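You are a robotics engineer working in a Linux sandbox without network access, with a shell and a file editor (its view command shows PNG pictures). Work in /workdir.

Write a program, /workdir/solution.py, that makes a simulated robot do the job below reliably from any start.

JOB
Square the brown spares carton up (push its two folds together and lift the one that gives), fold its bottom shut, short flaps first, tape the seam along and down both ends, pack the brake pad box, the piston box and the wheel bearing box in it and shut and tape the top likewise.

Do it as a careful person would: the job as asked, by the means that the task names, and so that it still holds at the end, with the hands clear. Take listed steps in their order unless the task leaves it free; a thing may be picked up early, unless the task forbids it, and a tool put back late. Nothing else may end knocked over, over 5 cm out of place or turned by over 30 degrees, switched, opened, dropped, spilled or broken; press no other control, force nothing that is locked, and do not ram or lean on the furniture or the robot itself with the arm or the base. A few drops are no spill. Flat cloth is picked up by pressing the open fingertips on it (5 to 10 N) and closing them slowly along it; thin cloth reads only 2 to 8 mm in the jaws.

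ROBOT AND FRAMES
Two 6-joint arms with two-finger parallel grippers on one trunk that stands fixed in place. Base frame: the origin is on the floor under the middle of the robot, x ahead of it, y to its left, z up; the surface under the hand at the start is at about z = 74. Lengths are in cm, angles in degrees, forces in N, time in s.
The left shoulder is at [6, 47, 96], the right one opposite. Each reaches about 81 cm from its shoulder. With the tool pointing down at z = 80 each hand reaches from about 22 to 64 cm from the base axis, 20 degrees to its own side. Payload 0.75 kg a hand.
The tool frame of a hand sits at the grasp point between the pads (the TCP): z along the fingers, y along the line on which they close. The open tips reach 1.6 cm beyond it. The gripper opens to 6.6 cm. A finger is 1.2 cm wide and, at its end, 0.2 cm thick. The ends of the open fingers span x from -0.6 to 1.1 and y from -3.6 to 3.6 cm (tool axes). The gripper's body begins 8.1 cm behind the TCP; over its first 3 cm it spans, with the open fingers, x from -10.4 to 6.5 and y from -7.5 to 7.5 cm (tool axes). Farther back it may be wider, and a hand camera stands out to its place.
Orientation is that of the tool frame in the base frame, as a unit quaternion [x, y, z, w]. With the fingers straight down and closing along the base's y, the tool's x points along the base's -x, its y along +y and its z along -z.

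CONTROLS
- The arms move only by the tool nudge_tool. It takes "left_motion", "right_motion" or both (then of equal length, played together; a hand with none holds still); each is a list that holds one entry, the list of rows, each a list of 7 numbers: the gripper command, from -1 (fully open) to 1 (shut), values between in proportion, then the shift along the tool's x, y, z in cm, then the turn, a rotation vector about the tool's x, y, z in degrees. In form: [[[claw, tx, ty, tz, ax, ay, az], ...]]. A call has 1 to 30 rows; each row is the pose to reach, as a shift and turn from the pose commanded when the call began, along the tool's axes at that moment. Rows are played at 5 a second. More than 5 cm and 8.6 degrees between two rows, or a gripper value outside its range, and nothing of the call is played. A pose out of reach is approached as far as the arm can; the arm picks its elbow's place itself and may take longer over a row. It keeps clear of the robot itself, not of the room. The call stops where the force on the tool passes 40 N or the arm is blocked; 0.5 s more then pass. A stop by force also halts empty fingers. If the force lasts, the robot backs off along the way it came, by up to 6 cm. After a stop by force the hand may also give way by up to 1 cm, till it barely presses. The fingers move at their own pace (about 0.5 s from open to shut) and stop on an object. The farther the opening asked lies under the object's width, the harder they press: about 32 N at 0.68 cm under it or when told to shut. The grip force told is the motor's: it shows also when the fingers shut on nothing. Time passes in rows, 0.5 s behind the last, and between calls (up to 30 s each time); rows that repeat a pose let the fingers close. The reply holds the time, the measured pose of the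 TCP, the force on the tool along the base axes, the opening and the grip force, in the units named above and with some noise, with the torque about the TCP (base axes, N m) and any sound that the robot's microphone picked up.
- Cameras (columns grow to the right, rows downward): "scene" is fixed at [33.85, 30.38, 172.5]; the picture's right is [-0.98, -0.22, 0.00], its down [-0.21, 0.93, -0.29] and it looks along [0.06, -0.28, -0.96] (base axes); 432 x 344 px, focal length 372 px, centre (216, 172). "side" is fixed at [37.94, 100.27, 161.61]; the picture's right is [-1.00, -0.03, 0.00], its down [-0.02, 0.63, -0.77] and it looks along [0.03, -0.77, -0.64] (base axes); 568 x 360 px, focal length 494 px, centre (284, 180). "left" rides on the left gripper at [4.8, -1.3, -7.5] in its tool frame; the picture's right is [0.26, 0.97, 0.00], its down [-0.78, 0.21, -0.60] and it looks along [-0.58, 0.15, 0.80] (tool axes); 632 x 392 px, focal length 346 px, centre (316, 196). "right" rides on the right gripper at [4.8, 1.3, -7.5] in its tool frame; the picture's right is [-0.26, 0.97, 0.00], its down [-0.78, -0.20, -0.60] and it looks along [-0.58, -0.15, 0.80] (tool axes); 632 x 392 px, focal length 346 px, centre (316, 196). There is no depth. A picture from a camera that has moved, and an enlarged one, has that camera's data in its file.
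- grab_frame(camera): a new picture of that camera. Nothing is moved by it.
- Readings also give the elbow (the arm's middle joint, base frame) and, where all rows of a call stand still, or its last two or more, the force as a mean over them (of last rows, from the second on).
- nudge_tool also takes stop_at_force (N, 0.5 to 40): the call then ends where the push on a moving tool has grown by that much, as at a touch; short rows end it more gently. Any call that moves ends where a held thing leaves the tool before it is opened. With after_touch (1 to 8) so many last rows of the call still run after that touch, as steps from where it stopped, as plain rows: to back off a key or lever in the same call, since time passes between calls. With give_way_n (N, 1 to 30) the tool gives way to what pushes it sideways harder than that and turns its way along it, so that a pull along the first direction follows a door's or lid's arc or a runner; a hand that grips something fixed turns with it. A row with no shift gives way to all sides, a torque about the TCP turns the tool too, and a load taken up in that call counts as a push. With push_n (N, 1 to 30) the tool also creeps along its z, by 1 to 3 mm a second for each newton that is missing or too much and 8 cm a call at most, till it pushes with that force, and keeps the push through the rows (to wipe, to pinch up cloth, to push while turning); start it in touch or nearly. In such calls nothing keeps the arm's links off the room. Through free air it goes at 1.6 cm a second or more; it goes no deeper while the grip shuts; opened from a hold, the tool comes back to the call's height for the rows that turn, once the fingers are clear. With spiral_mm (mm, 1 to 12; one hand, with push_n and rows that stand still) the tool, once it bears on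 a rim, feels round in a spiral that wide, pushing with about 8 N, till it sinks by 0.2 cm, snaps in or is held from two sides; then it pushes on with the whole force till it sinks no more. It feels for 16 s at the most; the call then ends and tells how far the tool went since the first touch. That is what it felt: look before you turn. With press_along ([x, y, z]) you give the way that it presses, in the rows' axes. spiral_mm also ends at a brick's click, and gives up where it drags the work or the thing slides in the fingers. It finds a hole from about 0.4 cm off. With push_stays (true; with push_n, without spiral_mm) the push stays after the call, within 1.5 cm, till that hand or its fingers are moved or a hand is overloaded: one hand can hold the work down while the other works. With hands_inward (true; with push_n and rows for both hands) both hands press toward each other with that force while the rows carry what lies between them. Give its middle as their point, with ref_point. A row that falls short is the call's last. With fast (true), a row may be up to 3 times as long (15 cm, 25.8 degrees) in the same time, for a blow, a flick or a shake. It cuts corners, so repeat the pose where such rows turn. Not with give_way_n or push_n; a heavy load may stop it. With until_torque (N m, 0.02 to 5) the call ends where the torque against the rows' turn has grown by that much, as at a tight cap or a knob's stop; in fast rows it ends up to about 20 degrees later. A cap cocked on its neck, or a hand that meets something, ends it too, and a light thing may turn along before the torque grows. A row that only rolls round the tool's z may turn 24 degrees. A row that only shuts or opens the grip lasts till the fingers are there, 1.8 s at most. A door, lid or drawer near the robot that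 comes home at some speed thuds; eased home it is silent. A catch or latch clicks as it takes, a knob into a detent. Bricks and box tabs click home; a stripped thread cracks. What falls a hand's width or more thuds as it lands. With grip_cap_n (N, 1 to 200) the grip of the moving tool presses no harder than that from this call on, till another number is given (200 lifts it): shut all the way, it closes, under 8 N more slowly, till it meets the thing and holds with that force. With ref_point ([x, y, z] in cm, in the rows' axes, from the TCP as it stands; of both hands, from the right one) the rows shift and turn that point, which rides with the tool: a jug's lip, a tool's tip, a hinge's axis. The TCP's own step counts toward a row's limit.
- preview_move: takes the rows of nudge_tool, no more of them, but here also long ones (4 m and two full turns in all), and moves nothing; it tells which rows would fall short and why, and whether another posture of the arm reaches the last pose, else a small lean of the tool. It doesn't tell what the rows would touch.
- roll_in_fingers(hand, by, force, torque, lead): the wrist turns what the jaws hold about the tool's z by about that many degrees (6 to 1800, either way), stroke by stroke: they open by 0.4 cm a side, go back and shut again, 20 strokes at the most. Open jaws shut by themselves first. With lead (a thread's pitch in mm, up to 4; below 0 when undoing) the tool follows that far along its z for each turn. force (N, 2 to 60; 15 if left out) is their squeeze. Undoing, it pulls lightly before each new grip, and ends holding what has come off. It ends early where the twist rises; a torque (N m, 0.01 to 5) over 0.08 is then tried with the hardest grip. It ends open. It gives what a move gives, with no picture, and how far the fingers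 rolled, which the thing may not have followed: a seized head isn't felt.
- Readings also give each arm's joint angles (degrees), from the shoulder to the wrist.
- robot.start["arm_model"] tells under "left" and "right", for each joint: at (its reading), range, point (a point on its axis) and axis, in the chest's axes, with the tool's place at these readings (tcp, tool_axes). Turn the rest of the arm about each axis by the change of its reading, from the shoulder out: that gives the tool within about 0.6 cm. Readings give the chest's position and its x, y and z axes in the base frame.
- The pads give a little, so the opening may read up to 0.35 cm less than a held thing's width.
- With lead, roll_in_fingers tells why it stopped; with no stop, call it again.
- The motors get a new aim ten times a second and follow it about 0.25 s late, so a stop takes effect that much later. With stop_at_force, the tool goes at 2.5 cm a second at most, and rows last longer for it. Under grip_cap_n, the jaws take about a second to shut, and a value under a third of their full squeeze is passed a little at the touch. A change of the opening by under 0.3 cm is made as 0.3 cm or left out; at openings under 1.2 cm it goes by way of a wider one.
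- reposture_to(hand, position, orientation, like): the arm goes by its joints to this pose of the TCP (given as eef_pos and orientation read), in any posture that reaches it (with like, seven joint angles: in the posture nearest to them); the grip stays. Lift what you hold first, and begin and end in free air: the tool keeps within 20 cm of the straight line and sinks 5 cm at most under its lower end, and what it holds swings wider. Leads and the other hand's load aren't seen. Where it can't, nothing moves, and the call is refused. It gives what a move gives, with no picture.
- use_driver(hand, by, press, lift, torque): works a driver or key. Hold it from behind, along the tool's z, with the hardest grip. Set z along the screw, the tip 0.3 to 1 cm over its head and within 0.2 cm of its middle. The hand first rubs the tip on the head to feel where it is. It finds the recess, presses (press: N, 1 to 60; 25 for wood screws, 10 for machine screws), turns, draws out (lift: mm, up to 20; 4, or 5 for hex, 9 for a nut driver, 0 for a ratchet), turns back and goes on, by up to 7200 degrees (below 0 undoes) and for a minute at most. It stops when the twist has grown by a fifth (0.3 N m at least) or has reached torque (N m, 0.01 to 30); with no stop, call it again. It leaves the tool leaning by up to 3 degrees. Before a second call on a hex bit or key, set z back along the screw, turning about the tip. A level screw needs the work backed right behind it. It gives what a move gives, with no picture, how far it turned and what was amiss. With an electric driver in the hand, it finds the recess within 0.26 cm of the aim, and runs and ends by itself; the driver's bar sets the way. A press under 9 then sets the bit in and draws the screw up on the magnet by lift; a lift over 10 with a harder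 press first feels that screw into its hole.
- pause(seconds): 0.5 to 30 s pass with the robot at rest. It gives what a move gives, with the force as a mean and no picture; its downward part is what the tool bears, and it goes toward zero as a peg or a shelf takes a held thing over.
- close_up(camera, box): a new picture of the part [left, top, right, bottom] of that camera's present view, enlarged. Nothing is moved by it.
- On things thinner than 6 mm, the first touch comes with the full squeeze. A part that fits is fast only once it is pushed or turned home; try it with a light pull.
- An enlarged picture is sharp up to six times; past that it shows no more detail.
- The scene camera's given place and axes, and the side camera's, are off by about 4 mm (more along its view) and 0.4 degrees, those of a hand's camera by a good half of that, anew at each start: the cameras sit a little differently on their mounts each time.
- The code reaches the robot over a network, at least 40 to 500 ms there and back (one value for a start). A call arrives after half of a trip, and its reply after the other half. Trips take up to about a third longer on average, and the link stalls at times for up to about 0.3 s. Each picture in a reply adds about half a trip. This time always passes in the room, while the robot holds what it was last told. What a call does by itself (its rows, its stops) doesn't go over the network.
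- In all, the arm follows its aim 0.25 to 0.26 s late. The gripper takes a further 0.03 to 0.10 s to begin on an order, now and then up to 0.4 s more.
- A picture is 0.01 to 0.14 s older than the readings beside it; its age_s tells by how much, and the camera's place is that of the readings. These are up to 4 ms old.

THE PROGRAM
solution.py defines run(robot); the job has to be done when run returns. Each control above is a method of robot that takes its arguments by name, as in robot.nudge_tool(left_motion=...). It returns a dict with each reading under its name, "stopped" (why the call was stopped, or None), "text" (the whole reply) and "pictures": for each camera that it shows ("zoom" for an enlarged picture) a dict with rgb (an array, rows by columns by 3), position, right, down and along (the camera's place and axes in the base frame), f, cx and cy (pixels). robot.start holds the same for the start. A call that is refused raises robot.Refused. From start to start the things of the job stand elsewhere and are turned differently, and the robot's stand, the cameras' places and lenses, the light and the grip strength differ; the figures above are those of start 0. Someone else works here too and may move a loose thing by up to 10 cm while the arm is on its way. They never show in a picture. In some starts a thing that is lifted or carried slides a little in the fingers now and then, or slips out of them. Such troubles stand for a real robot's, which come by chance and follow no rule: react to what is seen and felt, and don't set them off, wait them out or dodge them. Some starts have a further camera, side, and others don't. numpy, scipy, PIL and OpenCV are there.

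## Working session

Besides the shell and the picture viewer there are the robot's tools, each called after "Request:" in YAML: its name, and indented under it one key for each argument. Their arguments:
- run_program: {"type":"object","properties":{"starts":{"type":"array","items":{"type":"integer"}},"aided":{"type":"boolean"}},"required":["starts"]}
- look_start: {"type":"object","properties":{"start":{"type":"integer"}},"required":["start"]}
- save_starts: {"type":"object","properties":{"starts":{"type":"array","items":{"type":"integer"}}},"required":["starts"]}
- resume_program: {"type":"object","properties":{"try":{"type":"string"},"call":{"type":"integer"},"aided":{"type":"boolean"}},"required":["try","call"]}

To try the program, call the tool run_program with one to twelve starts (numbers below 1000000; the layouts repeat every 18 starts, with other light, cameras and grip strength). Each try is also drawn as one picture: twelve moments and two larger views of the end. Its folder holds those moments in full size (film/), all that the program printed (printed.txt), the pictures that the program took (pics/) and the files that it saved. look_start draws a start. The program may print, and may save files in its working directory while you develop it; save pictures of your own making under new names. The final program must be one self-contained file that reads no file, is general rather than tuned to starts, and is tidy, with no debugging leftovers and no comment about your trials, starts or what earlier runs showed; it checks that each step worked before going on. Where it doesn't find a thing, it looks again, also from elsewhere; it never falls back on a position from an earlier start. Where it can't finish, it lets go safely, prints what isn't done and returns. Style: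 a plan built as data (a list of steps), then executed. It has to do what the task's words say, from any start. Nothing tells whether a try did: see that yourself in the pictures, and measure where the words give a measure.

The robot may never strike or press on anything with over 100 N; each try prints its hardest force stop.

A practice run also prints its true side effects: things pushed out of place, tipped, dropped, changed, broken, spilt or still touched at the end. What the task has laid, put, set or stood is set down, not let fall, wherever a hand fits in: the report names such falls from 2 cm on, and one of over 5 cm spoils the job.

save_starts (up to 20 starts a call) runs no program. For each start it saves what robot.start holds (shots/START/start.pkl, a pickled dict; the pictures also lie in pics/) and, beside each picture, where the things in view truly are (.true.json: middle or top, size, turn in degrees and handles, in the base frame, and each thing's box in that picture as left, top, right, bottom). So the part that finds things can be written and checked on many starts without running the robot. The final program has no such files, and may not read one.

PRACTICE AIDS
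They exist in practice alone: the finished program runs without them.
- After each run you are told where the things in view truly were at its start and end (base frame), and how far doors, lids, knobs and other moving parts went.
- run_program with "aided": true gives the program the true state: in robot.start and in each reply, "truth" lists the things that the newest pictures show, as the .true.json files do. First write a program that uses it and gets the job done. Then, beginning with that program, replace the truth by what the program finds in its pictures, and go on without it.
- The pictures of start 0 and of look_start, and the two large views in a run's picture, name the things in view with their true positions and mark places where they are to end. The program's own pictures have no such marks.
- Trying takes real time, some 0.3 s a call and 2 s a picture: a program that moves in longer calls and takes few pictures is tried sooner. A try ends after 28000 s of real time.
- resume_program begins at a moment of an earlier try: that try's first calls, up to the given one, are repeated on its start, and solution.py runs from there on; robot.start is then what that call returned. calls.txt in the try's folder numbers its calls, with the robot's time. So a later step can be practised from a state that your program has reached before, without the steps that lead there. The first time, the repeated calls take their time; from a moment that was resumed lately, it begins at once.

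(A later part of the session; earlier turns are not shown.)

View /workdir/tmp/a.png

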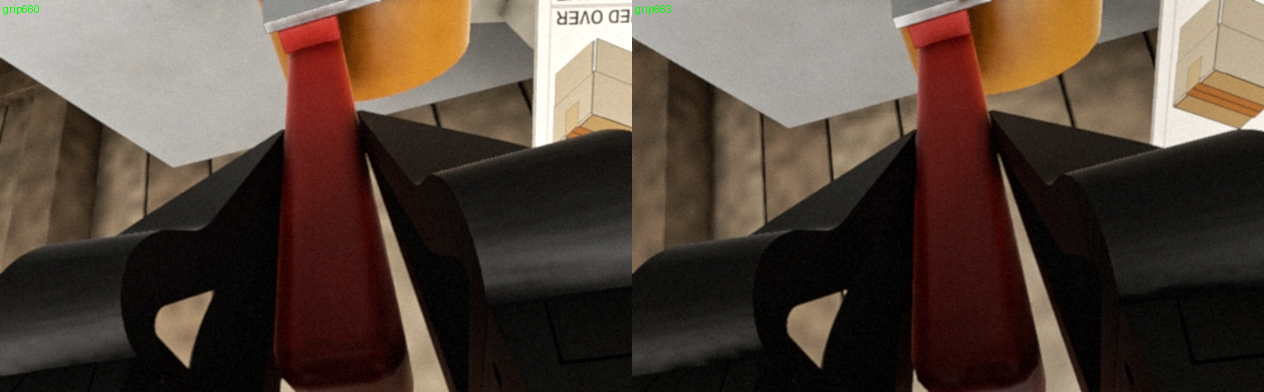

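```bash
cd /workdir; ls; ls src old dev cal; wc -l src/*; cat src/a_geom.py src/b_arm.py
```

```text
__pycache__
cal
dev
old
pics
runs
shots
solution.py
src
start0
tmp
cal:
024_start0.pkl
an.py
ba.py
canon.png
chk.py
col.py
env.py
fit.py
fit2.py
load.py
t1.py
t2.py
t3.py
trk.py
trk2.py
trk3.py

dev:
dev2.py
dev3.py
dev4.py
dev5.py
e01.py
e02.py
e03.py
e04.py
e05.py
e06.py
e07.py
e08.py
e09.py
e10.py
e11.py
e12.py
e13.py
e14.py
e15.py
e16.py
e17.py
e18.py
e19.py
e20.py
e21.py
e22.py
e23.py
e24.py
e25.py
e26.py
e27.py
e28.py
e29.py
e30.py
e31.py
e32.py
e33.py
e34.py
e35.py
e36.py
e37.py
e38.py
e39.py
e40.py
e41.py
e42.py
e43.py
e44.py
e45.py
e46.py
e47.py
e48.py
e49.py
e50.py
e51.py
e52.py
e53.py
gun.py
last.sh
lib.py
m1.py
m2.py
mk.sh
mock.py
mock2.py
off.py
off2.py
packsearch.py
packsearch2.py
rect.py
run.py
sheet.py
stand.py
tables.py

old:
f_job.py

src:
a_geom.py
b_arm.py
c_room.py
d_cal.py
e_fit.py
f_look.py
g_poses.py
  119 src/a_geom.py
  249 src/b_arm.py
  124 src/c_room.py
  120 src/d_cal.py
  100 src/e_fit.py
   71 src/f_look.py
   62 src/g_poses.py
  845 total
import math
from collections import namedtuple
from contextlib import suppress
from functools import cached_property, partial

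import cv2
import numpy as np
from scipy.optimize import minimize
from scipy.sparse import coo_matrix
from scipy.sparse.csgraph import connected_components, dijkstra
from scipy.spatial.transform import Rotation

# --------------------------------------------------------------------------- geometry
X, Y, Z = np.eye(3)


class Trouble(Exception):
    """A step could not be done."""


def vec(*values):
    return np.array(values, float)


def unit(v):
    return np.asarray(v, float) / np.linalg.norm(v)


def cross(a, b):
    return np.array([a[1] * b[2] - a[2] * b[1], a[2] * b[0] - a[0] * b[2], a[0] * b[1] - a[1] * b[0]])


def sin(degrees):
    return math.sin(math.radians(degrees))


def cos(degrees):
    return math.cos(math.radians(degrees))


def heading(v):
    return math.degrees(math.atan2(v[1], v[0]))


def wrap(degrees, period=360):
    return (degrees + period / 2) % period - period / 2


def turn(axis, degrees):
    return cv2.Rodrigues(unit(axis) * math.radians(degrees))[0]


def turn_by(vector):
    """Rotation matrix of a rotation vector in degrees."""
    return cv2.Rodrigues(np.radians(np.asarray(vector, float)))[0]


def turn_of(R):
    """Rotation vector, in degrees, of a rotation matrix."""
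    return np.degrees(Rotation.from_matrix(R).as_rotvec())


def about_y(degrees):
    c, s = cos(degrees), sin(degrees)
    return np.array([[c, 0, s], [0, 1, 0], [-s, 0, c]])


def about_z(degrees):
    c, s = cos(degrees), sin(degrees)
    return np.array([[c, -s, 0], [s, c, 0], [0, 0, 1]])


def frame(z, x=None, y=None):
    """Axes with the given z, and with x or y as near as can be to the given one."""
    z = unit(z)
    if x is None:
        x = cross(y, z)
    x = unit(x - z * (x @ z))
    return np.column_stack([x, cross(z, x), z])


def leaning(toward, degrees):
    """Tool axes: fingers down, their tips ahead by that angle, the hand camera behind them."""
    toward = unit(toward)
    return frame(toward * sin(degrees) - Z * cos(degrees), x=-toward * cos(degrees) - Z * sin(degrees))


class Spot(namedtuple('Spot', 'middle along')):
    """A place with a level direction."""

    @property
    def across(self):
        return cross(Z, self.along)

    @property
    def axes(self):
        return np.column_stack([self.along, self.across, Z])

    def at(self, along=0, across=0, up=0):
        return self.middle + self.axes @ (along, across, up)

    def holds(self, hulls):
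        return [self.middle + hull @ self.axes.T for hull in hulls]

    def raised(self, up):
        return Spot(self.at(up=up), self.along)

    def toward(self, other, share):
        return Spot(self.middle + share * (other.middle - self.middle),
                    about_z(share * wrap(heading(other.along) - heading(self.along))) @ self.along)

    def near(self, other, distance, degrees):
        return (np.linalg.norm((self.middle - other.middle)[:2]) < distance
                and abs(wrap(heading(self.along) - heading(other.along))) < degrees)


def spot_at(x, y, direction, z):
    return Spot(vec(x, y, z), vec(cos(direction), sin(direction), 0))

# --------------------------------------------------------------------------- arms
HANDS = ('left', 'right')
SIDES = {'left': 1, 'right': -1}
OPEN, SHUT = -1.0, 1.0
TIP = vec(0.5, 0, 1.7)                      # middle of the shut fingertips, in tool axes
LIMITS = vec((-175, 175), (-104, 70), (20, 178), (-175, 175), (-105, 126), (-175, 175))
UPPER_ARM, FOREARM, WRIST = vec(6, 0, 30), 30.0, 20.0
SAG = vec(0, 0.16, 0.145, 0.7, 0.2, 0)      # degrees that each joint gives per N m of the arm's weight
GIVE = vec(0.9, 0.38, 0.29, 0.72, 0.45, 3)  # degrees that each joint gives per N m from outside
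STICK = vec(0.16, 0.22, 0.43, 0.16, 0.22, 0.08)
STICK_PER_LOAD = vec(0, 0.085, 0, 0, 0, 0)

# A waypoint: the point `at` of the tool goes to p, with the tool's axes R, pressing there with `force`.
Way = namedtuple('Way', 'p R claw force at', defaults=(None, None, None, None))


class Arm:
    """Kinematics of one arm, and the commands that bring its soft joints to a true pose."""

    def __init__(self, name, shoulder):
        self.name, self.shoulder = name, shoulder
        self.side = SIDES[name]
        self.offset = np.zeros(6)           # true joint angles less the readings
        self.shift = np.zeros(3)            # true place of the shoulder less the given one
        self.mount = np.zeros(6)            # the hand camera's error on its mount: turn and shift
        self.lean = np.zeros(6)             # the side from which each joint's friction was taken up
        self.trim = np.zeros(6)
        self.force = np.zeros(3)
        self.at = np.zeros(3)
        self.load = None                    # mass and middle, in tool axes, of what is held
        self.held = np.zeros((0, 4))        # its shape, as balls (middle and radius) in tool axes
        self.claw = OPEN
        self.read = self.aim = self.sent = None

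    def links(self, q):
        """Joint axes, points on them, the TCP and the tool's axes."""
        s = -self.side
        waist = about_z(s * q[0])
        shoulder = self.shoulder + self.shift
        elbow = shoulder + waist @ about_y(q[1]) @ UPPER_ARM
        fore = waist @ about_y(q[1] + q[2])
        wrist = elbow + FOREARM * fore[:, 2]
        rolled = fore @ about_z(s * q[3])
        R = rolled @ about_y(q[4]) @ about_z(s * q[5])
        axes = np.array([s * Z, waist[:, 1], waist[:, 1], s * fore[:, 2], rolled[:, 1], s * R[:, 2]])
        points = np.array([shoulder, shoulder, elbow, wrist, wrist, wrist])
        return axes, points, wrist + WRIST * R[:, 2], R

    def pose_of(self, q):
        return self.links(q)[2:]

    def postures(self, p, R):
        """The joint angles that reach a pose, whatever their limits."""
        s = -self.side
        w = p - WRIST * R[:, 2] - self.shoulder - self.shift
        a, d = np.linalg.norm(UPPER_ARM), np.linalg.norm(w)
        if not 5 < d < a + FOREARM - 0.01:
            return []
        crank = math.degrees(math.atan2(UPPER_ARM[0], UPPER_ARM[2]))
        bend = math.degrees(math.acos((d * d - a * a - FOREARM ** 2) / (2 * a * FOREARM)))
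        rise = math.degrees(math.atan2(math.hypot(w[0], w[1]), w[2])
                            - math.acos((d * d + a * a - FOREARM ** 2) / (2 * a * d)))
        M = (about_z(heading(w)) @ about_y(rise + bend)).T @ R
        pitch = math.degrees(math.acos(min(1.0, max(-1.0, M[2, 2]))))
        return [vec(s * heading(w), rise - crank, bend + crank, s * heading(k * M[:, 2]), k * pitch,
                    s * heading((-k * M[2, 0], k * M[2, 1]))) for k in (1, -1)]

    def nearest(self, p, R, q):
        options = [q + wrap(other - q) for other in self.postures(p, R)]
        return min(options, key=lambda other: np.abs(other - q).sum()) if options else None

    def room(self, q):
        """Degrees left before the nearest joint limit."""
        q = q - self.offset
        return min(np.min(q - LIMITS[:, 0]), np.min(LIMITS[:, 1] - q))

    @property
    def joints(self):
        return self.read + self.offset

    @property
    def pose(self):
        return self.pose_of(self.joints)

    def point(self, at):
        p, R = self.pose
        return p + R @ at

    def command_for(self, q, lean, force, at):
        """The pose to command so that the arm comes to rest at the true joint angles q."""
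        axes, points, p, R = self.links(q)

        def torques(place, push):
            return np.einsum('ij,ij->i', axes, np.cross(place - points, push)) / 100

        elbow, wrist = points[2], points[3]
        weight = np.zeros(6)
        for joints, mass, middle in ((2, 0.8, 0.3 * self.shoulder + 0.7 * elbow), (3, 0.73, 0.4 * elbow + 0.6 * wrist),
                                     (5, 0.12, wrist + 4 * R[:, 2]), (6, 0.6, wrist + R @ vec(-1, 0, 9.5))):
            weight[:joints] += torques(middle, -9.81 * mass * Z)[:joints]
        outside = torques(p + R @ at, -force)
        if self.load:
            outside += torques(p + R @ self.load[1], -9.81 * self.load[0] * Z)
        stick = STICK + STICK_PER_LOAD * np.abs(weight + outside)
        p, R = self.pose_of(q - self.offset - SAG * weight - GIVE * outside + lean * stick + self.trim)
        return p - self.shift, R


class Rig:
    """Both arms: turns waypoints into calls and keeps the books on what was commanded."""

    def __init__(self, robot):
        self.robot = robot
        self.arms = {hand: Arm(hand, vec(6, 47 * side, 96)) for hand, side in SIDES.items()}
        self.take(robot.start)
        for arm in self.arms.values():
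            self.resync(arm)

    def take(self, reply):
        self.reply = reply
        for hand, arm in self.arms.items():
            angles = reply[hand + '_joint angles']
            rough = vec(*angles[:2], *angles[3:])
            p, R = self.read_pose(hand)
            exact = arm.nearest(p + arm.shift, R, rough)
            arm.read = exact if exact is not None and np.abs(exact - rough).max() < 0.6 else rough
        return reply

    def read_pose(self, hand):
        return vec(*self.reply[hand + '_eef_pos']), Rotation.from_quat(self.reply[hand + '_orientation']).as_matrix()

    def resync(self, arm):
        arm.sent, arm.aim = self.read_pose(arm.name), arm.joints
        arm.trim, arm.lean, arm.force = np.zeros(6), np.zeros(6), np.zeros(3)

    def width(self, hand):
        return self.reply[hand + '_gripper_width']

    def rows_through(self, paths, speed, spin, begin=None):
        """For each hand the rows (joints, claw, force, at) through its waypoints; the hands keep in step."""
        rows = {hand: [] for hand in paths}
        now = {hand: (arm.aim if begin is None else begin, arm.claw, arm.force, arm.at)
               for hand, arm in self.arms.items() if hand in paths}
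        for leg in range(max(map(len, paths.values()))):
            legs, count = {}, 1
            for hand, ways in paths.items():
                way = ways[leg] if leg < len(ways) else Way(None, force=now[hand][2], at=now[hand][3])
                at = np.zeros(3) if way.at is None else way.at
                p, R = self.arms[hand].pose_of(now[hand][0])
                start = p + R @ at
                shift = np.zeros(3) if way.p is None else way.p - start
                twist = np.zeros(3) if way.R is None else turn_of(way.R @ R.T)
                travel = np.linalg.norm(shift) + np.linalg.norm(at) * math.radians(np.linalg.norm(twist))
                count = max(count, math.ceil(travel / speed), math.ceil(np.linalg.norm(twist) / spin))
                legs[hand] = way, at, start, R, shift, twist
            for hand, (way, at, start, R, shift, twist) in legs.items():
                arm, (q, claw, force, _) = self.arms[hand], now[hand]
                claw = claw if way.claw is None else way.claw
                goal = np.zeros(3) if way.force is None else way.force
                for k in np.arange(1, count + 1) / count:
                    axes = turn_by(k * twist) @ R
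                    q = arm.nearest(start + k * shift - axes @ at, axes, q)
                    if q is None or arm.room(q) < 1.5:
                        raise Trouble(f'the {hand} arm cannot reach {np.round(start + k * shift)}')
                    rows[hand].append((q, claw, force + k * (goal - force), at))
                now[hand] = rows[hand][-1]
        return rows

    def move(self, paths, speed=3.0, spin=6.0, hold=0, **options):
        """Moves the hands through their waypoints, in cm and degrees a row."""
        rows = self.rows_through(paths, speed, spin)
        self.play({hand: steps + steps[-1:] * hold for hand, steps in rows.items()}, **options)

    def glide(self, hand, goals, step=4.0):
        """Turns the joints evenly from goal to goal, which is safe where the wrist passes through straight."""
        arm, rows = self.arms[hand], []
        q = arm.aim
        for goal in np.atleast_2d(goals):
            count = max(1, math.ceil(np.abs(goal - q).max() / step))
            rows += [(q + k / count * (goal - q), arm.claw, np.zeros(3), np.zeros(3)) for k in range(1, count + 1)]
            q = goal
        self.play({hand: rows})

    def play(self, rows, **options):
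        poses = {}
        for hand, steps in rows.items():
            arm, poses[hand] = self.arms[hand], []
            for q, claw, force, at in steps:
                arm.lean = np.clip(arm.lean + (q - arm.aim) / 0.08, -1, 1)
                arm.aim, arm.claw, arm.force, arm.at = q, claw, force, at
                poses[hand].append((*arm.command_for(q, arm.lean, force, at), claw))
        self.send(poses, **options)

    def send(self, poses, **options):
        """Sends commanded poses, split where a step would be too long for one row."""
        steps, last = [], {hand: self.arms[hand].sent for hand in poses}
        for row in zip(*poses.values()):
            goal = dict(zip(poses, row))
            twist = {hand: turn_of(goal[hand][1] @ last[hand][1].T) for hand in goal}
            count = math.ceil(max(max(np.linalg.norm(goal[hand][0] - last[hand][0]) / 4.8,
                                      np.linalg.norm(twist[hand]) / 8.3, 0.1) for hand in goal))
            for k in np.arange(1, count + 1) / count:
                steps.append({hand: (last[hand][0] + k * (p - last[hand][0]), turn_by(k * twist[hand]) @ last[hand][1], claw)
                              for hand, (p, _, claw) in goal.items()})
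            last = goal
        for first in range(0, len(steps), 30):
            batch, motion = steps[first:first + 30], {}
            for hand in poses:
                p0, R0 = self.arms[hand].sent
                motion[hand + '_motion'] = [[[float(v) for v in (claw, *R0.T @ (p - p0), *turn_of(R0.T @ R))]
                                             for p, R, claw in (step[hand] for step in batch)]]
                self.arms[hand].sent = batch[-1][hand][:2]
            reply = self.take(self.robot.nudge_tool(**motion, **options))
            if reply['stopped'] or 'out of reach' in reply['text']:
                for hand in HANDS if reply['stopped'] else poses:
                    self.resync(self.arms[hand])
                raise Trouble(f"a move ended early: {reply['stopped'] or 'out of reach'}")

    def settle(self, *hands, within=0.15, tries=3):
        """Trims the commands of hands in free air until they stand where they were sent."""
        for _ in range(tries):
            rows = {}
            for hand in hands:
                arm = self.arms[hand]
                p, R = arm.pose_of(arm.aim)
                if np.linalg.norm(p + R @ arm.at - arm.point(arm.at)) > within:
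                    miss = arm.aim - arm.joints
                    onward = miss * arm.lean > 0
                    arm.trim = arm.trim + np.where(onward, 0.8, 0.5) * miss
                    arm.lean = np.where(np.abs(miss) > 0.1, np.sign(miss), arm.lean)
                    rows[hand] = [(arm.aim, arm.claw, arm.force, arm.at)]
            if not rows:
                return
            self.play(rows)

    def swing(self, hand, q):
        """Takes an arm by its joints to the true joint angles q."""
        arm = self.arms[hand]
        arm.trim, arm.force, arm.at = np.zeros(6), np.zeros(3), np.zeros(3)
        arm.lean = np.clip((q - arm.aim) / 0.08, -1, 1)
        p, R = arm.command_for(q, arm.lean, arm.force, arm.at)
        like = [float(v) for v in (*q[:2], 0, *q[2:])]
        reply = self.take(self.robot.reposture_to(hand=hand, position=p.tolist(), like=like,
                                                  orientation=Rotation.from_matrix(R).as_quat().tolist()))
        arm.sent, arm.aim = (p, R), q
        if reply['stopped'] or np.abs(arm.joints - q).max() > 8:
            self.resync(arm)
            raise Trouble(f'the {hand} arm did not reach its posture')
```

```bash
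cd /workdir; cat src/c_room.py src/d_cal.py
```

```text
# --------------------------------------------------------------------------- keeping clear
Block = namedtuple('Block', 'middle axes half')
HAND_BALLS = vec(*[(0, y, -8.4, 2.3) for y in (-5.6, -2.8, 0, 2.8, 5.6)], (5, -1.5, -8, 1.8), (5, 1.5, -8, 1.8),
                 (-8.8, 0, -11.2, 3.2), (-5.5, 0, -11.5, 3), (0, 0, -12, 3.5), (0, 0, -16, 3.5), (0, 0, -20, 3.7))
FINGER_BALLS = vec((0.5, 0.1, 1.2, 0.55), (0.3, 0.4, -0.3, 1.0), (0.1, 0.9, -2.2, 1.6), (0, 1.3, -4.8, 2.4))
JOINT_COST = vec(1, 1, 0.8, 0.4, 0.5, 0.3)


def claw_for(gap):
    return 1 - gap / 3.3


def balls_of(arm, q, claw):
    """Middles and radii of balls that cover the hand, what it holds and the forearm."""
    _, points, p, R = arm.links(q)
    finger = FINGER_BALLS + (0, 1.65 * (1 - claw), 0, 0)
    balls = np.vstack([finger, finger * (1, -1, 1, 1), HAND_BALLS, arm.held])
    fore = points[2] + np.linspace(0, 0.85, 6)[:, None] * (points[3] - points[2])
    return np.vstack([p + balls[:, :3] @ R.T, fore]), np.r_[balls[:, 3], [3.6] * 6]


class Mover(Rig):
    """Moves the arms round the things in the room."""

    def __init__(self, robot):
        super().__init__(robot)
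        self.blocks = {'table': [Block(vec(50, 0, 44), np.eye(3), vec(80, 150, 30))],
                       'platform': [Block(vec(-3, 0, 63), np.eye(3), vec(22, 90, 20.5))]}
        self.dice = np.random.default_rng(0)

    def gauge(self, hand, skip=(), claw=None):
        """A function that tells how far an arm, at given joint angles, is from everything else."""
        arm, other = self.arms[hand], self.arms[HANDS[hand == 'left']]
        middle, axes, half = map(np.array, zip(*[block for name, blocks in self.blocks.items() if name not in skip
                                                 for block in blocks]))
        others, sizes = balls_of(other, other.aim, other.claw)

        def clearance(q):
            points, radii = balls_of(arm, q, arm.claw if claw is None else claw)
            out = np.abs((points - middle[:, None]) @ axes) - half[:, None]
            gap = (np.linalg.norm(np.maximum(out, 0), axis=2) + np.minimum(out.max(2), 0) - radii).min()
            if other.name in skip:
                return gap
            return min(gap, (np.linalg.norm(points[:, None] - others, axis=2) - radii[:, None] - sizes).min() - 1)
        return clearance

    def route(self, hand, goal, margin=2.0, skip=()):
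        """Joint angles to pass on a free way to the goal."""
        arm, clearance = self.arms[hand], self.gauge(hand, skip)
        ends = [(q, clearance(q)) for q in (arm.aim, goal)]

        def free(q):
            need = min(margin, *(gap - 0.15 + 0.08 * np.abs((q - end) * JOINT_COST).max() for end, gap in ends))
            return clearance(q) > need

        def free_between(a, b):
            count = math.ceil(np.abs((b - a) * JOINT_COST).max() / 1.2) + 1
            return all(free(a + k / count * (b - a)) for k in self.dice.permutation(count))

        nodes = [arm.aim, goal]
        for q in (arm.aim, goal):
            p, R = arm.pose_of(q)
            for back, up in ((0, 5), (0, 12), (0, 22), (5, 0), (5, 10)):
                near = arm.nearest(p - back * R[:, 2] + up * Z, R, q)
                if near is not None and arm.room(near) > 3 and free(near):
                    nodes.append(near)
        blocked, known = set(), set()
        for spread in (15, 25, 35, 50):
            for share in self.dice.random(60):
                q = arm.aim + share * (goal - arm.aim) + spread * self.dice.normal(size=6) - vec(0, 15, 0, 0, 0, 0)
                if arm.room(q) > 5 and arm.links(q)[1][3, 0] > 14 and free(q):
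                    nodes.append(q)
            cost = 8 + np.linalg.norm((np.array(nodes)[:, None] - nodes) * JOINT_COST, axis=2)
            while True:
                for a, b in blocked:
                    cost[a, b] = cost[b, a] = 0
                before, path = dijkstra(cost, indices=0, return_predecessors=True)[1], [1]
                while path[-1] > 0:
                    path.append(before[path[-1]])
                if path[-1] < 0:
                    break
                for a, b in zip(path, path[1:]):
                    if (a, b) not in known:
                        (known if free_between(nodes[a], nodes[b]) else blocked).add((a, b))
                    if (a, b) in blocked:
                        break
                else:
                    return [nodes[k] for k in path[-2::-1]]
        raise Trouble(f'no free way for the {hand} arm')

    def travel(self, hand, goal, step=5.0, **options):
        """Takes an arm through free air to the given joint angles."""
        arm = self.arms[hand]
        for _ in range(3):
            self.glide(hand, self.route(hand, goal, **options), step)
            if np.abs(arm.joints - goal).max() < 8:
                return
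            self.resync(arm)
        raise Trouble(f'the {hand} arm did not reach its posture')

    def posture_for(self, hand, ways, skip=()):
        """The joint angles at the first waypoint from which the arm gets best through all of them."""
        arm, first, options = self.arms[hand], ways[0], []
        clearance = self.gauge(hand, (*skip, *HANDS), first.claw)
        for q in arm.postures(first.p - (0 if first.at is None else first.R @ first.at), first.R):
            try:
                path = np.array([q] + [row[0] for row in self.rows_through({hand: ways}, 2, 6, q)[hand]])
            except Trouble:
                continue
            if min(map(clearance, path)) > -0.5:
                cramped = max(0, 12 - min(map(arm.room, path))) + max(0, np.abs(np.diff(path, axis=0)).max() - 12)
                options.append((np.abs((q - arm.aim) * JOINT_COST).sum() + 30 * cramped, q))
        if not options:
            raise Trouble(f'the {hand} arm has no room at {np.round(first.p)}')
        return min(options, key=lambda option: option[0])[1]

    def get_ready(self, paths, skip=(), **options):
        """Takes each hand to its first waypoint, in a posture that suits the rest."""
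        goals = {hand: self.posture_for(hand, ways, skip) for hand, ways in paths.items()}
        for hand, ways in paths.items():
            if ways[0].claw is not None:
                self.arms[hand].claw = ways[0].claw
            self.travel(hand, goals[hand], **options)

# --------------------------------------------------------------------------- pictures and calibration
DOUBT = np.tile(vec(*[2.0] * 6, *[0.25] * 3, *[0.2] * 3, *[0.15] * 3), 2)   # of joint offsets, camera mount and shoulder


class View:
    """A picture of a hand camera. Where it was taken from follows the arm's calibration."""

    def __init__(self, arm, picture):
        p, R = arm.pose_of(arm.read)
        self.arm, self.read, self.rgb = arm, arm.read, picture['rgb']
        self.on_hand = (R.T @ (picture['position'] + arm.shift - p),
                        R.T @ np.column_stack([picture['right'], picture['down'], picture['along']]))
        self.focal, self.centre = picture['f'], vec(picture['cx'], picture['cy']) - 0.5
        self.locate()

    def locate(self):
        self.tool = p, R = self.arm.pose_of(self.read + self.arm.offset)
        self.place = p + R @ (self.on_hand[0] + self.arm.mount[3:])
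        self.axes = R @ turn_by(self.arm.mount[:3]) @ self.on_hand[1]

    def pixels(self, points):
        seen = (points - self.place) @ self.axes
        return self.centre + self.focal * seen[..., :2] / np.maximum(seen[..., 2:], 1)

    def sights(self, pixels):
        """Unit directions of pixels, in the camera's axes."""
        rays = np.c_[(pixels - self.centre) / self.focal, np.ones(len(pixels))]
        return rays / np.linalg.norm(rays, axis=1, keepdims=True)

    def on_level(self, pixels, z):
        rays = self.sights(pixels) @ self.axes.T
        return self.place + rays * (z - self.place[2]) / np.minimum(rays[:, 2:], -1e-3)

    @cached_property
    def tints(self):
        """Hue, strength of colour and lightness of each pixel, against the grey of the table."""
        def parts(rgb):
            red, green, blue = np.moveaxis(rgb, -1, 0)
            total = red + green + blue + 1e-3
            warm, lime = (red - blue) / total, (2 * green - red - blue) / total / 3 ** 0.5
            return np.degrees(np.arctan2(lime, warm)), np.hypot(warm, lime), rgb.max(-1)

        rgb = cv2.GaussianBlur(np.float32(self.rgb), (0, 0), 0.7)
        grey = rgb[(parts(rgb)[1] < 0.07) & (rgb.min(-1) > 105)]
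        return parts(rgb / (np.median(grey, axis=0) if len(grey) > 3000 else np.float32(170)))

    @cached_property
    def features(self):
        grey = cv2.cvtColor(self.rgb, cv2.COLOR_RGB2GRAY)
        dark = cv2.morphologyEx((grey < 60).astype(np.uint8), cv2.MORPH_OPEN, np.ones((9, 9)))
        sift = cv2.SIFT_create(1500, contrastThreshold=0.02, enable_precise_upscale=True)
        spots, marks = sift.detectAndCompute(grey, 1 - cv2.dilate(dark, np.ones((15, 15))))
        if marks is None:
            return np.zeros((0, 2)), np.zeros((0, 128), np.float32)
        return np.array([spot.pt for spot in spots]), np.sqrt(marks / marks.sum(1, keepdims=True))


def common_features(a, b):
    """Pairs of features that two views share on one flat thing."""
    (here, these), (there, those) = a.features, b.features
    if min(len(here), len(there)) < 20:
        return []
    gap = 2 - 2 * these @ those.T
    best, second = np.partition(gap, 1, axis=1)[:, :2].T
    mine = np.flatnonzero((best < 0.75 * second) & (gap.argmin(0)[gap.argmin(1)] == np.arange(len(here))))
    yours = gap.argmin(1)[mine]
    if len(mine) < 20:
        return []
    fits = cv2.findHomography(here[mine], there[yours], cv2.USAC_MAGSAC, 1.5)[1].ravel() > 0
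    return list(zip(mine[fits], yours[fits])) if fits.sum() >= 18 else []


class Bundle:
    """Points that several views share, and the calibration under which all lines of sight meet in them."""

    def __init__(self, views):
        self.views = views
        spots, _, twin = np.unique(np.vstack([np.c_[[k] * len(view.features[0]), view.features[0]] for k, view in enumerate(views)]),
                                   axis=0, return_index=True, return_inverse=True)
        first = np.cumsum([0] + [len(view.features[0]) for view in views])
        links = np.array([(first[i] + m, first[j] + n) for i in range(len(views)) for j in range(i)
                          for m, n in common_features(views[i], views[j])], int).reshape(-1, 2)
        graph = coo_matrix((np.ones(len(links)), twin.ravel()[links].T), (len(spots),) * 2)
        point = connected_components(graph, directed=False)[1]
        kept = np.bincount(point)[point] > 1
        self.point, self.view = np.unique(point[kept], return_inverse=True)[1], spots[kept, 0].astype(int)
        self.sight = np.vstack([view.sights(spots[kept][self.view == k, 1:]) for k, view in enumerate(views)])
        self.trust, self.distance = np.ones(kept.sum()), np.full(kept.sum(), 50.0)
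        self.gather = coo_matrix((self.trust, (self.point, np.arange(kept.sum()))), (kept.sum() and self.point.max() + 1, kept.sum())).tocsr()

    def misses(self):
        """The angles, in degrees, by which the lines of sight miss their points."""
        for view in self.views:
            view.locate()
        place = np.array([view.place for view in self.views])[self.view]
        ray = np.einsum('nij,nj->ni', np.array([view.axes for view in self.views])[self.view], self.sight)
        square = (np.eye(3) - ray[:, :, None] * ray[:, None]) * (self.trust / self.distance ** 2)[:, None, None]
        normal = (self.gather @ square.reshape(-1, 9)).reshape(-1, 3, 3) + 1e-12 * np.eye(3)
        self.points = np.linalg.solve(normal, (self.gather @ np.einsum('nij,nj->ni', square, place))[..., None])[..., 0]
        way = self.points[self.point] - place
        self.reach = np.linalg.norm(way, axis=1)
        return np.degrees(np.cross(ray, way) / self.reach[:, None])

    def adjust(self, arms):
        """Finds the arms' calibration. Returns the usual miss in degrees."""
        def misses(values):
            for arm, own in zip(arms, values.reshape(2, -1)):
                arm.offset, arm.mount, arm.shift = own[:6], own[6:12], own[12:]
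            return self.misses()

        values = np.concatenate([np.r_[arm.offset, arm.mount, arm.shift] for arm in arms])
        for scale in (4, 3, 2, 1, 0.6, 0.4, 0.25, 0.15, 0.1, 0.1, 0.1, 0.1):
            miss = np.linalg.norm(misses(values), axis=1)
            self.trust, self.distance = 1 / (1 + (miss / scale) ** 2), np.clip(self.reach, 20, 300)
            weight = np.sqrt(self.trust)[:, None] / (3 * scale)
            now = (misses(values) * weight).ravel()
            slope = np.array([((misses(values + step) * weight).ravel() - now) / 1e-3 for step in 1e-3 * np.eye(len(values))])
            values = values - np.linalg.solve(slope @ slope.T + np.diag(DOUBT ** -2), slope @ now + values / DOUBT ** 2)
        return np.median(np.linalg.norm(misses(values), axis=1))
```

```bash
cd /workdir; cat src/e_fit.py src/f_look.py src/g_poses.py
```

```text
# --------------------------------------------------------------------------- fitting shapes to pictures
# Hue, its tolerance, and the strengths of colour between which a pixel counts.
COLOURS = {'card': (3, 11, 0.085, 0.34), 'taped card': (3, 10, 0.085, 1), 'tape': (1, 10, 0.27, 1),
           'red': (-26, 13, 0.24, 1), 'yellow': (20, 10.5, 0.21, 1), 'blue': (186, 22, 0.19, 1)}
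BOXES = {'piston box': ('blue', vec(7.5, 5.4, 5.2)), 'brake pad box': ('red', vec(9, 5, 3)),
         'wheel bearing box': ('yellow', vec(8, 4.6, 2.8))}
CORNERS = vec(*[(x, y, z) for x in (-1, 1) for y in (-1, 1) for z in (-1, 1)])


def box_shape(size):
    return [CORNERS * size / 2 + size[2] / 2 * Z]


def carton_shape(wall=90, upper=(0, 0, 0), lower=(0, 0, 0)):
    """Walls and flaps of the upright carton, about its middle. Flap angles: short flaps, front flap, back flap."""
    slant = 7.5 * vec(cos(wall), sin(wall), 0)
    folds = [-10.5 * X - slant, 10.5 * X - slant, 10.5 * X + slant, -10.5 * X + slant]
    panels = []
    for k, (which, half) in enumerate(((1, 5.05), (0, 4.7), (2, 5.05), (0, 4.7))):
        ends = np.array([folds[k], folds[(k + 1) % 4]])
        along = unit(ends[1] - ends[0])
        out = cross(along, Z)
        ends += 0.17 * np.array([out - along, out + along])
        panels.append([end + up * half * Z + face * out for end in ends for up in (-1, 1) for face in (-0.17, 0.17)])
        for up, angle in ((1, upper[which]), (-1, lower[which])):
            flap, normal = up * Z * cos(angle) - out * sin(angle), up * Z * sin(angle) + out * cos(angle)
            panels.append([end + up * half * Z + reach * flap + face * normal
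                           for end in ends for reach in (0, 7.5) for face in (-0.17, 0.17)])
    return np.array(panels)


def lying_shape(wall):
    """The carton on its front wall."""
    return carton_shape(wall)[..., [0, 2, 1]] + (0.35 + 7.5 * sin(wall)) * Z


def gun_shapes():
    """The handle and the roll with its hub, in the gun's axes."""
    ring = np.array([(cos(a), sin(a), 0) for a in range(0, 360, 15)])
    return [CORNERS * (6, 1, 1.6), np.vstack([5 * ring + (12, 2.95, w) for w in (-2.4, 2.4)])]


def cover(view, hulls):
    """The pixels that the convex hulls cover."""
    mask = np.zeros(view.rgb.shape[:2], np.uint8)
    for hull in hulls:
        points = np.clip(view.pixels(hull), -2000, 2000)
        cv2.fillConvexPoly(mask, cv2.convexHull(np.int32(np.round(16 * points))), 1, shift=4)
    return mask


def likeness(view, colours, whole=False):
    """For each pixel from 1, has one of the colours, over 0, cannot tell, to -1, has not."""
    hue, strength, light = view.tints
    score = np.full(hue.shape, -1, np.float32)
    for colour in colours:
        middle, spread, least, most = COLOURS[colour]
        fits = (np.abs(wrap(hue - middle)) < spread + 0.3 / (strength + 0.01)) & (strength < most)
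        score = np.maximum(score, np.where(fits, np.clip((strength / least - 1) * 2.5, -1, 1), -1))
    score *= np.clip((light - 0.1) / 0.1, 0, 1) * (1 - view.hidden)
    score[(score > 0) & (view.backdrop > 0)] = 0
    if whole:
        joined = cv2.morphologyEx(np.uint8(score > 0.5), cv2.MORPH_OPEN, np.ones((2, 2)))
        for outline in cv2.findContours(cv2.dilate(joined, np.ones((3, 3))), cv2.RETR_EXTERNAL, cv2.CHAIN_APPROX_SIMPLE)[0]:
            inside = cv2.fillConvexPoly(np.zeros_like(joined), cv2.convexHull(outline), 1)
            score[cv2.erode(inside, np.ones((5, 5))) > 0] = 1
    return score


class Fit:
    """The values with which a shape covers its colour best in the views."""

    def __init__(self, views, scores, shape, guess, steps):
        self.views, self.scores, self.shape, self.steps = views, scores, shape, vec(*steps)
        self.values = vec(*guess)
        for size in (4, 1, 0.3):
            simplex = self.values + size * np.vstack([0 * self.steps, np.diag(self.steps)])
            self.values = minimize(lambda values: -self.merit(values), self.values, method='Nelder-Mead',
                                   options={'initial_simplex': simplex, 'xatol': 0.1 * size, 'fatol': 1e9, 'maxfev': 250}).x
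        self.best = self.merit(self.values)

    def merit(self, values):
        hulls = self.shape(*values)
        return sum(cv2.sumElems(cv2.copyTo(score, cover(view, hulls)))[0] for view, score in zip(self.views, self.scores))

    @cached_property
    def misfit(self):
        """The share of the pixels near the outline that speak against it."""
        wrong = told = 1.0
        for view, score in zip(self.views, self.scores):
            inside = cover(view, self.shape(*self.values))
            near, far = (cv2.morphologyEx(inside, cv2.MORPH_GRADIENT, np.ones((n, n))) > 0 for n in (5, 17))
            agreed = (score * (2.0 * inside - 1))[far & ~near]
            wrong, told = wrong - agreed[agreed < 0].sum(), told + np.abs(agreed).sum()
        return wrong / told

    def firmness(self, moves):
        """The least number of pixels that speak against any of these moves, made either way."""
        return min(self.best - self.merit(self.values + way * move) for move in moves for way in (-1, 1))

# --------------------------------------------------------------------------- looking
LEVEL = 74.0                                # the table top
# Camera places, for the left hand, and turns about the line of sight from which the arms are calibrated.
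SIGHTINGS = ([(26, 14, 112, 0), (36, 26, 104, 35), (36, 12, 122, -30)],
             [(20, 12, 97, 100), (42, 14, 110, -110), (24, 32, 120, 150), (28, 20, 104, -150)],
             [(30, 10, 104, -70), (22, 24, 108, 70), (40, 22, 118, 130), (28, 12, 120, -140)])


class Looker(Mover):
    """Takes pictures with the hand cameras, and calibrates the arms by them."""

    def __init__(self, robot):
        super().__init__(robot)
        self.lens = {hand: View(arm, robot.start['pictures'][hand]).on_hand for hand, arm in self.arms.items()}
        self.blocks['unknown'] = [Block(vec(50, 0, 77), np.eye(3), vec(32, 90, 6)),
                                  Block(vec(78, 0, 88), turn(Y, 25), vec(16, 90, 20))]

    def snap(self, hand):
        return View(self.arms[hand], self.robot.grab_frame(camera=hand)['pictures'][hand])

    def viewpoint(self, hand, place, target, spin=0):
        """The camera at that place, with the target in the part of the picture that the fingers leave free."""
        sight = unit(target - place)
        down = turn(sight, spin) @ (unit((target - self.arms[hand].shoulder) * (1, 1, 0)) + Z)
        at, axes = self.lens[hand]
        return Way(place, frame(sight, y=down) @ (axes @ turn(X, 12)).T, OPEN, at=at)

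    def view_from(self, hand, viewpoints):
        """A picture from the first of the viewpoints that the hand can get to, or None."""
        for way in viewpoints:
            with suppress(Trouble):
                goal = self.posture_for(hand, [way])
                if self.gauge(hand, claw=OPEN)(goal) > 2.5 and self.arms[hand].room(goal) > 10:
                    self.arms[hand].claw = OPEN
                    self.travel(hand, goal)
                    self.glide(hand, goal)
                    return self.snap(hand)
        return None

    def view_over(self, hand, target, height=42, back=13, swing=0):
        """A picture from above the target, from the side of the hand's shoulder."""
        toward = about_z(swing) @ unit((self.arms[hand].shoulder - target) * (1, 1, 0))
        return self.view_from(hand, (self.viewpoint(hand, target + (back + more) * toward + (height - less) * Z, target, spin)
                                     for more, less in ((0, 0), (6, 2), (12, 4), (20, 6), (-6, 0), (28, 8)) for spin in (0, 50, -50, 180)))

    def calibrate(self):
        """Finds the errors of both arms' readings from many pictures of the same things."""
        for hand, arm in self.arms.items():
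            for lift in (4, 8, 2):
                with suppress(self.robot.Refused):
                    self.swing(hand, arm.aim - vec(0, lift, 0, 0, 0, 0))
                    break
        target, views = vec(70, -10, 86), []
        for number, sightings in enumerate(SIGHTINGS):
            for hand, side in SIDES.items():
                views += [self.view_from(hand, (self.viewpoint(hand, vec(x, y * side, z) + out * vec(-1, side, 0), target, spin + more)
                                                for out in (0, 4, 8) for more in (0, 25, -25))) for x, y, z, spin in sightings]
            bundle = Bundle([view for view in views if view])
            commanded = [arm.aim - arm.offset for arm in self.arms.values()]
            miss = bundle.adjust(list(self.arms.values()))
            for arm, q in zip(self.arms.values(), commanded):
                arm.aim = q + arm.offset
            self.landmarks = bundle.points
            target = np.median(bundle.points, axis=0)
            print(number, len(bundle.views), np.bincount(bundle.view), miss, target)
            if number and miss < 0.15 and all(
                    sum(count > 60 for view, count in zip(bundle.views, np.bincount(bundle.view)) if view.arm is arm) >= 6
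                    for arm in self.arms.values()):
                return
        raise Trouble('the arms could not be calibrated')

# --------------------------------------------------------------------------- poses of the hands at the work
LEAD = vec(0, 0, 1.7)                       # the front corner of leaning fingertips
PAD = vec(0.8, 0, 1.7)                      # where leaning fingertips bear on something level


def between_hands(spot, height, roll=0, gap=0, push=0, lean=86):
    """Both hands with spread fingertips on the carton's short walls, rolled about its length."""
    return {hand: Way(spot.at(-side * (10.9 + gap), 0, height), turn(-spot.along, roll) @ leaning(side * spot.along, lean),
                      claw_for(3.3), side * push * spot.along, TIP) for hand, side in SIDES.items()}


def astride(body, flap, angle, reach, lift=0, push=0, roll=0, gap=6.6):
    """Both open hands astride the ends of a long flap (-1 front, 1 back), the inner fingertip on the short flap."""
    ways = {}
    for hand, side in SIDES.items():
        inward = side * body.along
        normal, outward = Z * sin(angle) - inward * cos(angle), inward * sin(angle) + Z * cos(angle)
        R = leaning(inward, 55)
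        outer = flap * np.sign(R[:, 1] @ body.across)
        ways[hand] = Way(body.at(-side * 10.67, flap * 2.48, 4.7) + reach * outward + (0.3 + lift) * normal,
                         R @ about_z(outer * roll), claw_for(gap), -push * normal, vec(0.6, -outer * (gap / 2 + 0.1), 1.7))
    return ways


def on_long_flap(body, flap, along, reach, angle, lift=0, push=0):
    """A point on the outside of a long flap, and a push there."""
    inward = -flap * body.across
    normal, outward = Z * sin(angle) - inward * cos(angle), inward * sin(angle) + Z * cos(angle)
    return body.at(along, flap * 7.68, 5.05) + reach * outward + (0.25 + lift) * normal, -push * normal


def holding(body, along=-0.5, across=1.6, lift=0, push=15, brace=0):
    """The shut left fingers, camera up, lying across the seam from the front."""
    skew, lean = (np.interp(across, [-6.2, -1], ends) for ends in ([32, 18], [42, 63]))
    R = leaning(body.along * sin(skew) + body.across * cos(skew), lean) @ about_z(180)
    return Way(body.at(along, across, 5.3 + lift), R, SHUT, brace * body.along - push * Z, LEAD)


class Grip:
    """The tape gun in the right hand. Its own axes run from the handle to the roller, to the roll's side, and across."""
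    MASS, ROLLER = 0.4, vec(23.75, -3.55, 0)
    BALLS = vec(*[(u, 0, 0, 1.9) for u in (-4.5, -1.5, 1.5, 4.5)], (8, 0, -1.5, 2.6), (17, -1, -1.5, 2.6), (20, -2, -1.5, 2.2),
                *[(12 + 2.6 * cos(a), 2.95 + 2.6 * sin(a), 0, 3.2) for a in range(0, 360, 60)],
                *[(23, -3, w, 1.7) for w in (-1.6, 0, 1.6)])

    def __init__(self, handle, pivot):
        self.handle, self.pivot = handle, pivot
        u = vec(-cos(pivot), 0, sin(pivot))
        self.axes = np.column_stack([u, Y, cross(u, Y)])
        self.roller = handle + self.axes @ self.ROLLER
        self.load = self.MASS, handle + self.axes @ vec(11, 1.5, 0)
        self.balls = np.c_[handle + self.BALLS[:, :3] @ self.axes.T, self.BALLS[:, 3]]

    def way(self, p, travel, slant, force=None):
        """The roller at p and the handle ahead of it by the slant; the gun's give in the fingers is allowed for."""
        force = np.zeros(3) if force is None else force
        u, v = -Z * cos(slant) - travel * sin(slant), Z * sin(slant) - travel * cos(slant)
        R = np.column_stack([u, v, cross(u, v)]) @ self.axes.T
        moment = (cross(R @ self.roller, -force) + cross(R @ self.load[1], -9.81 * self.MASS * Z)) @ cross(u, v) / 100
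        give = turn(self.axes[:, 2], np.sign(moment) * np.interp(abs(moment), [0, 0.5, 0.9, 1.3, 2.5], [0, 1.8, 5.5, 7, 8]))
        return Way(p, R @ give.T, SHUT, force, give @ self.roller)
```

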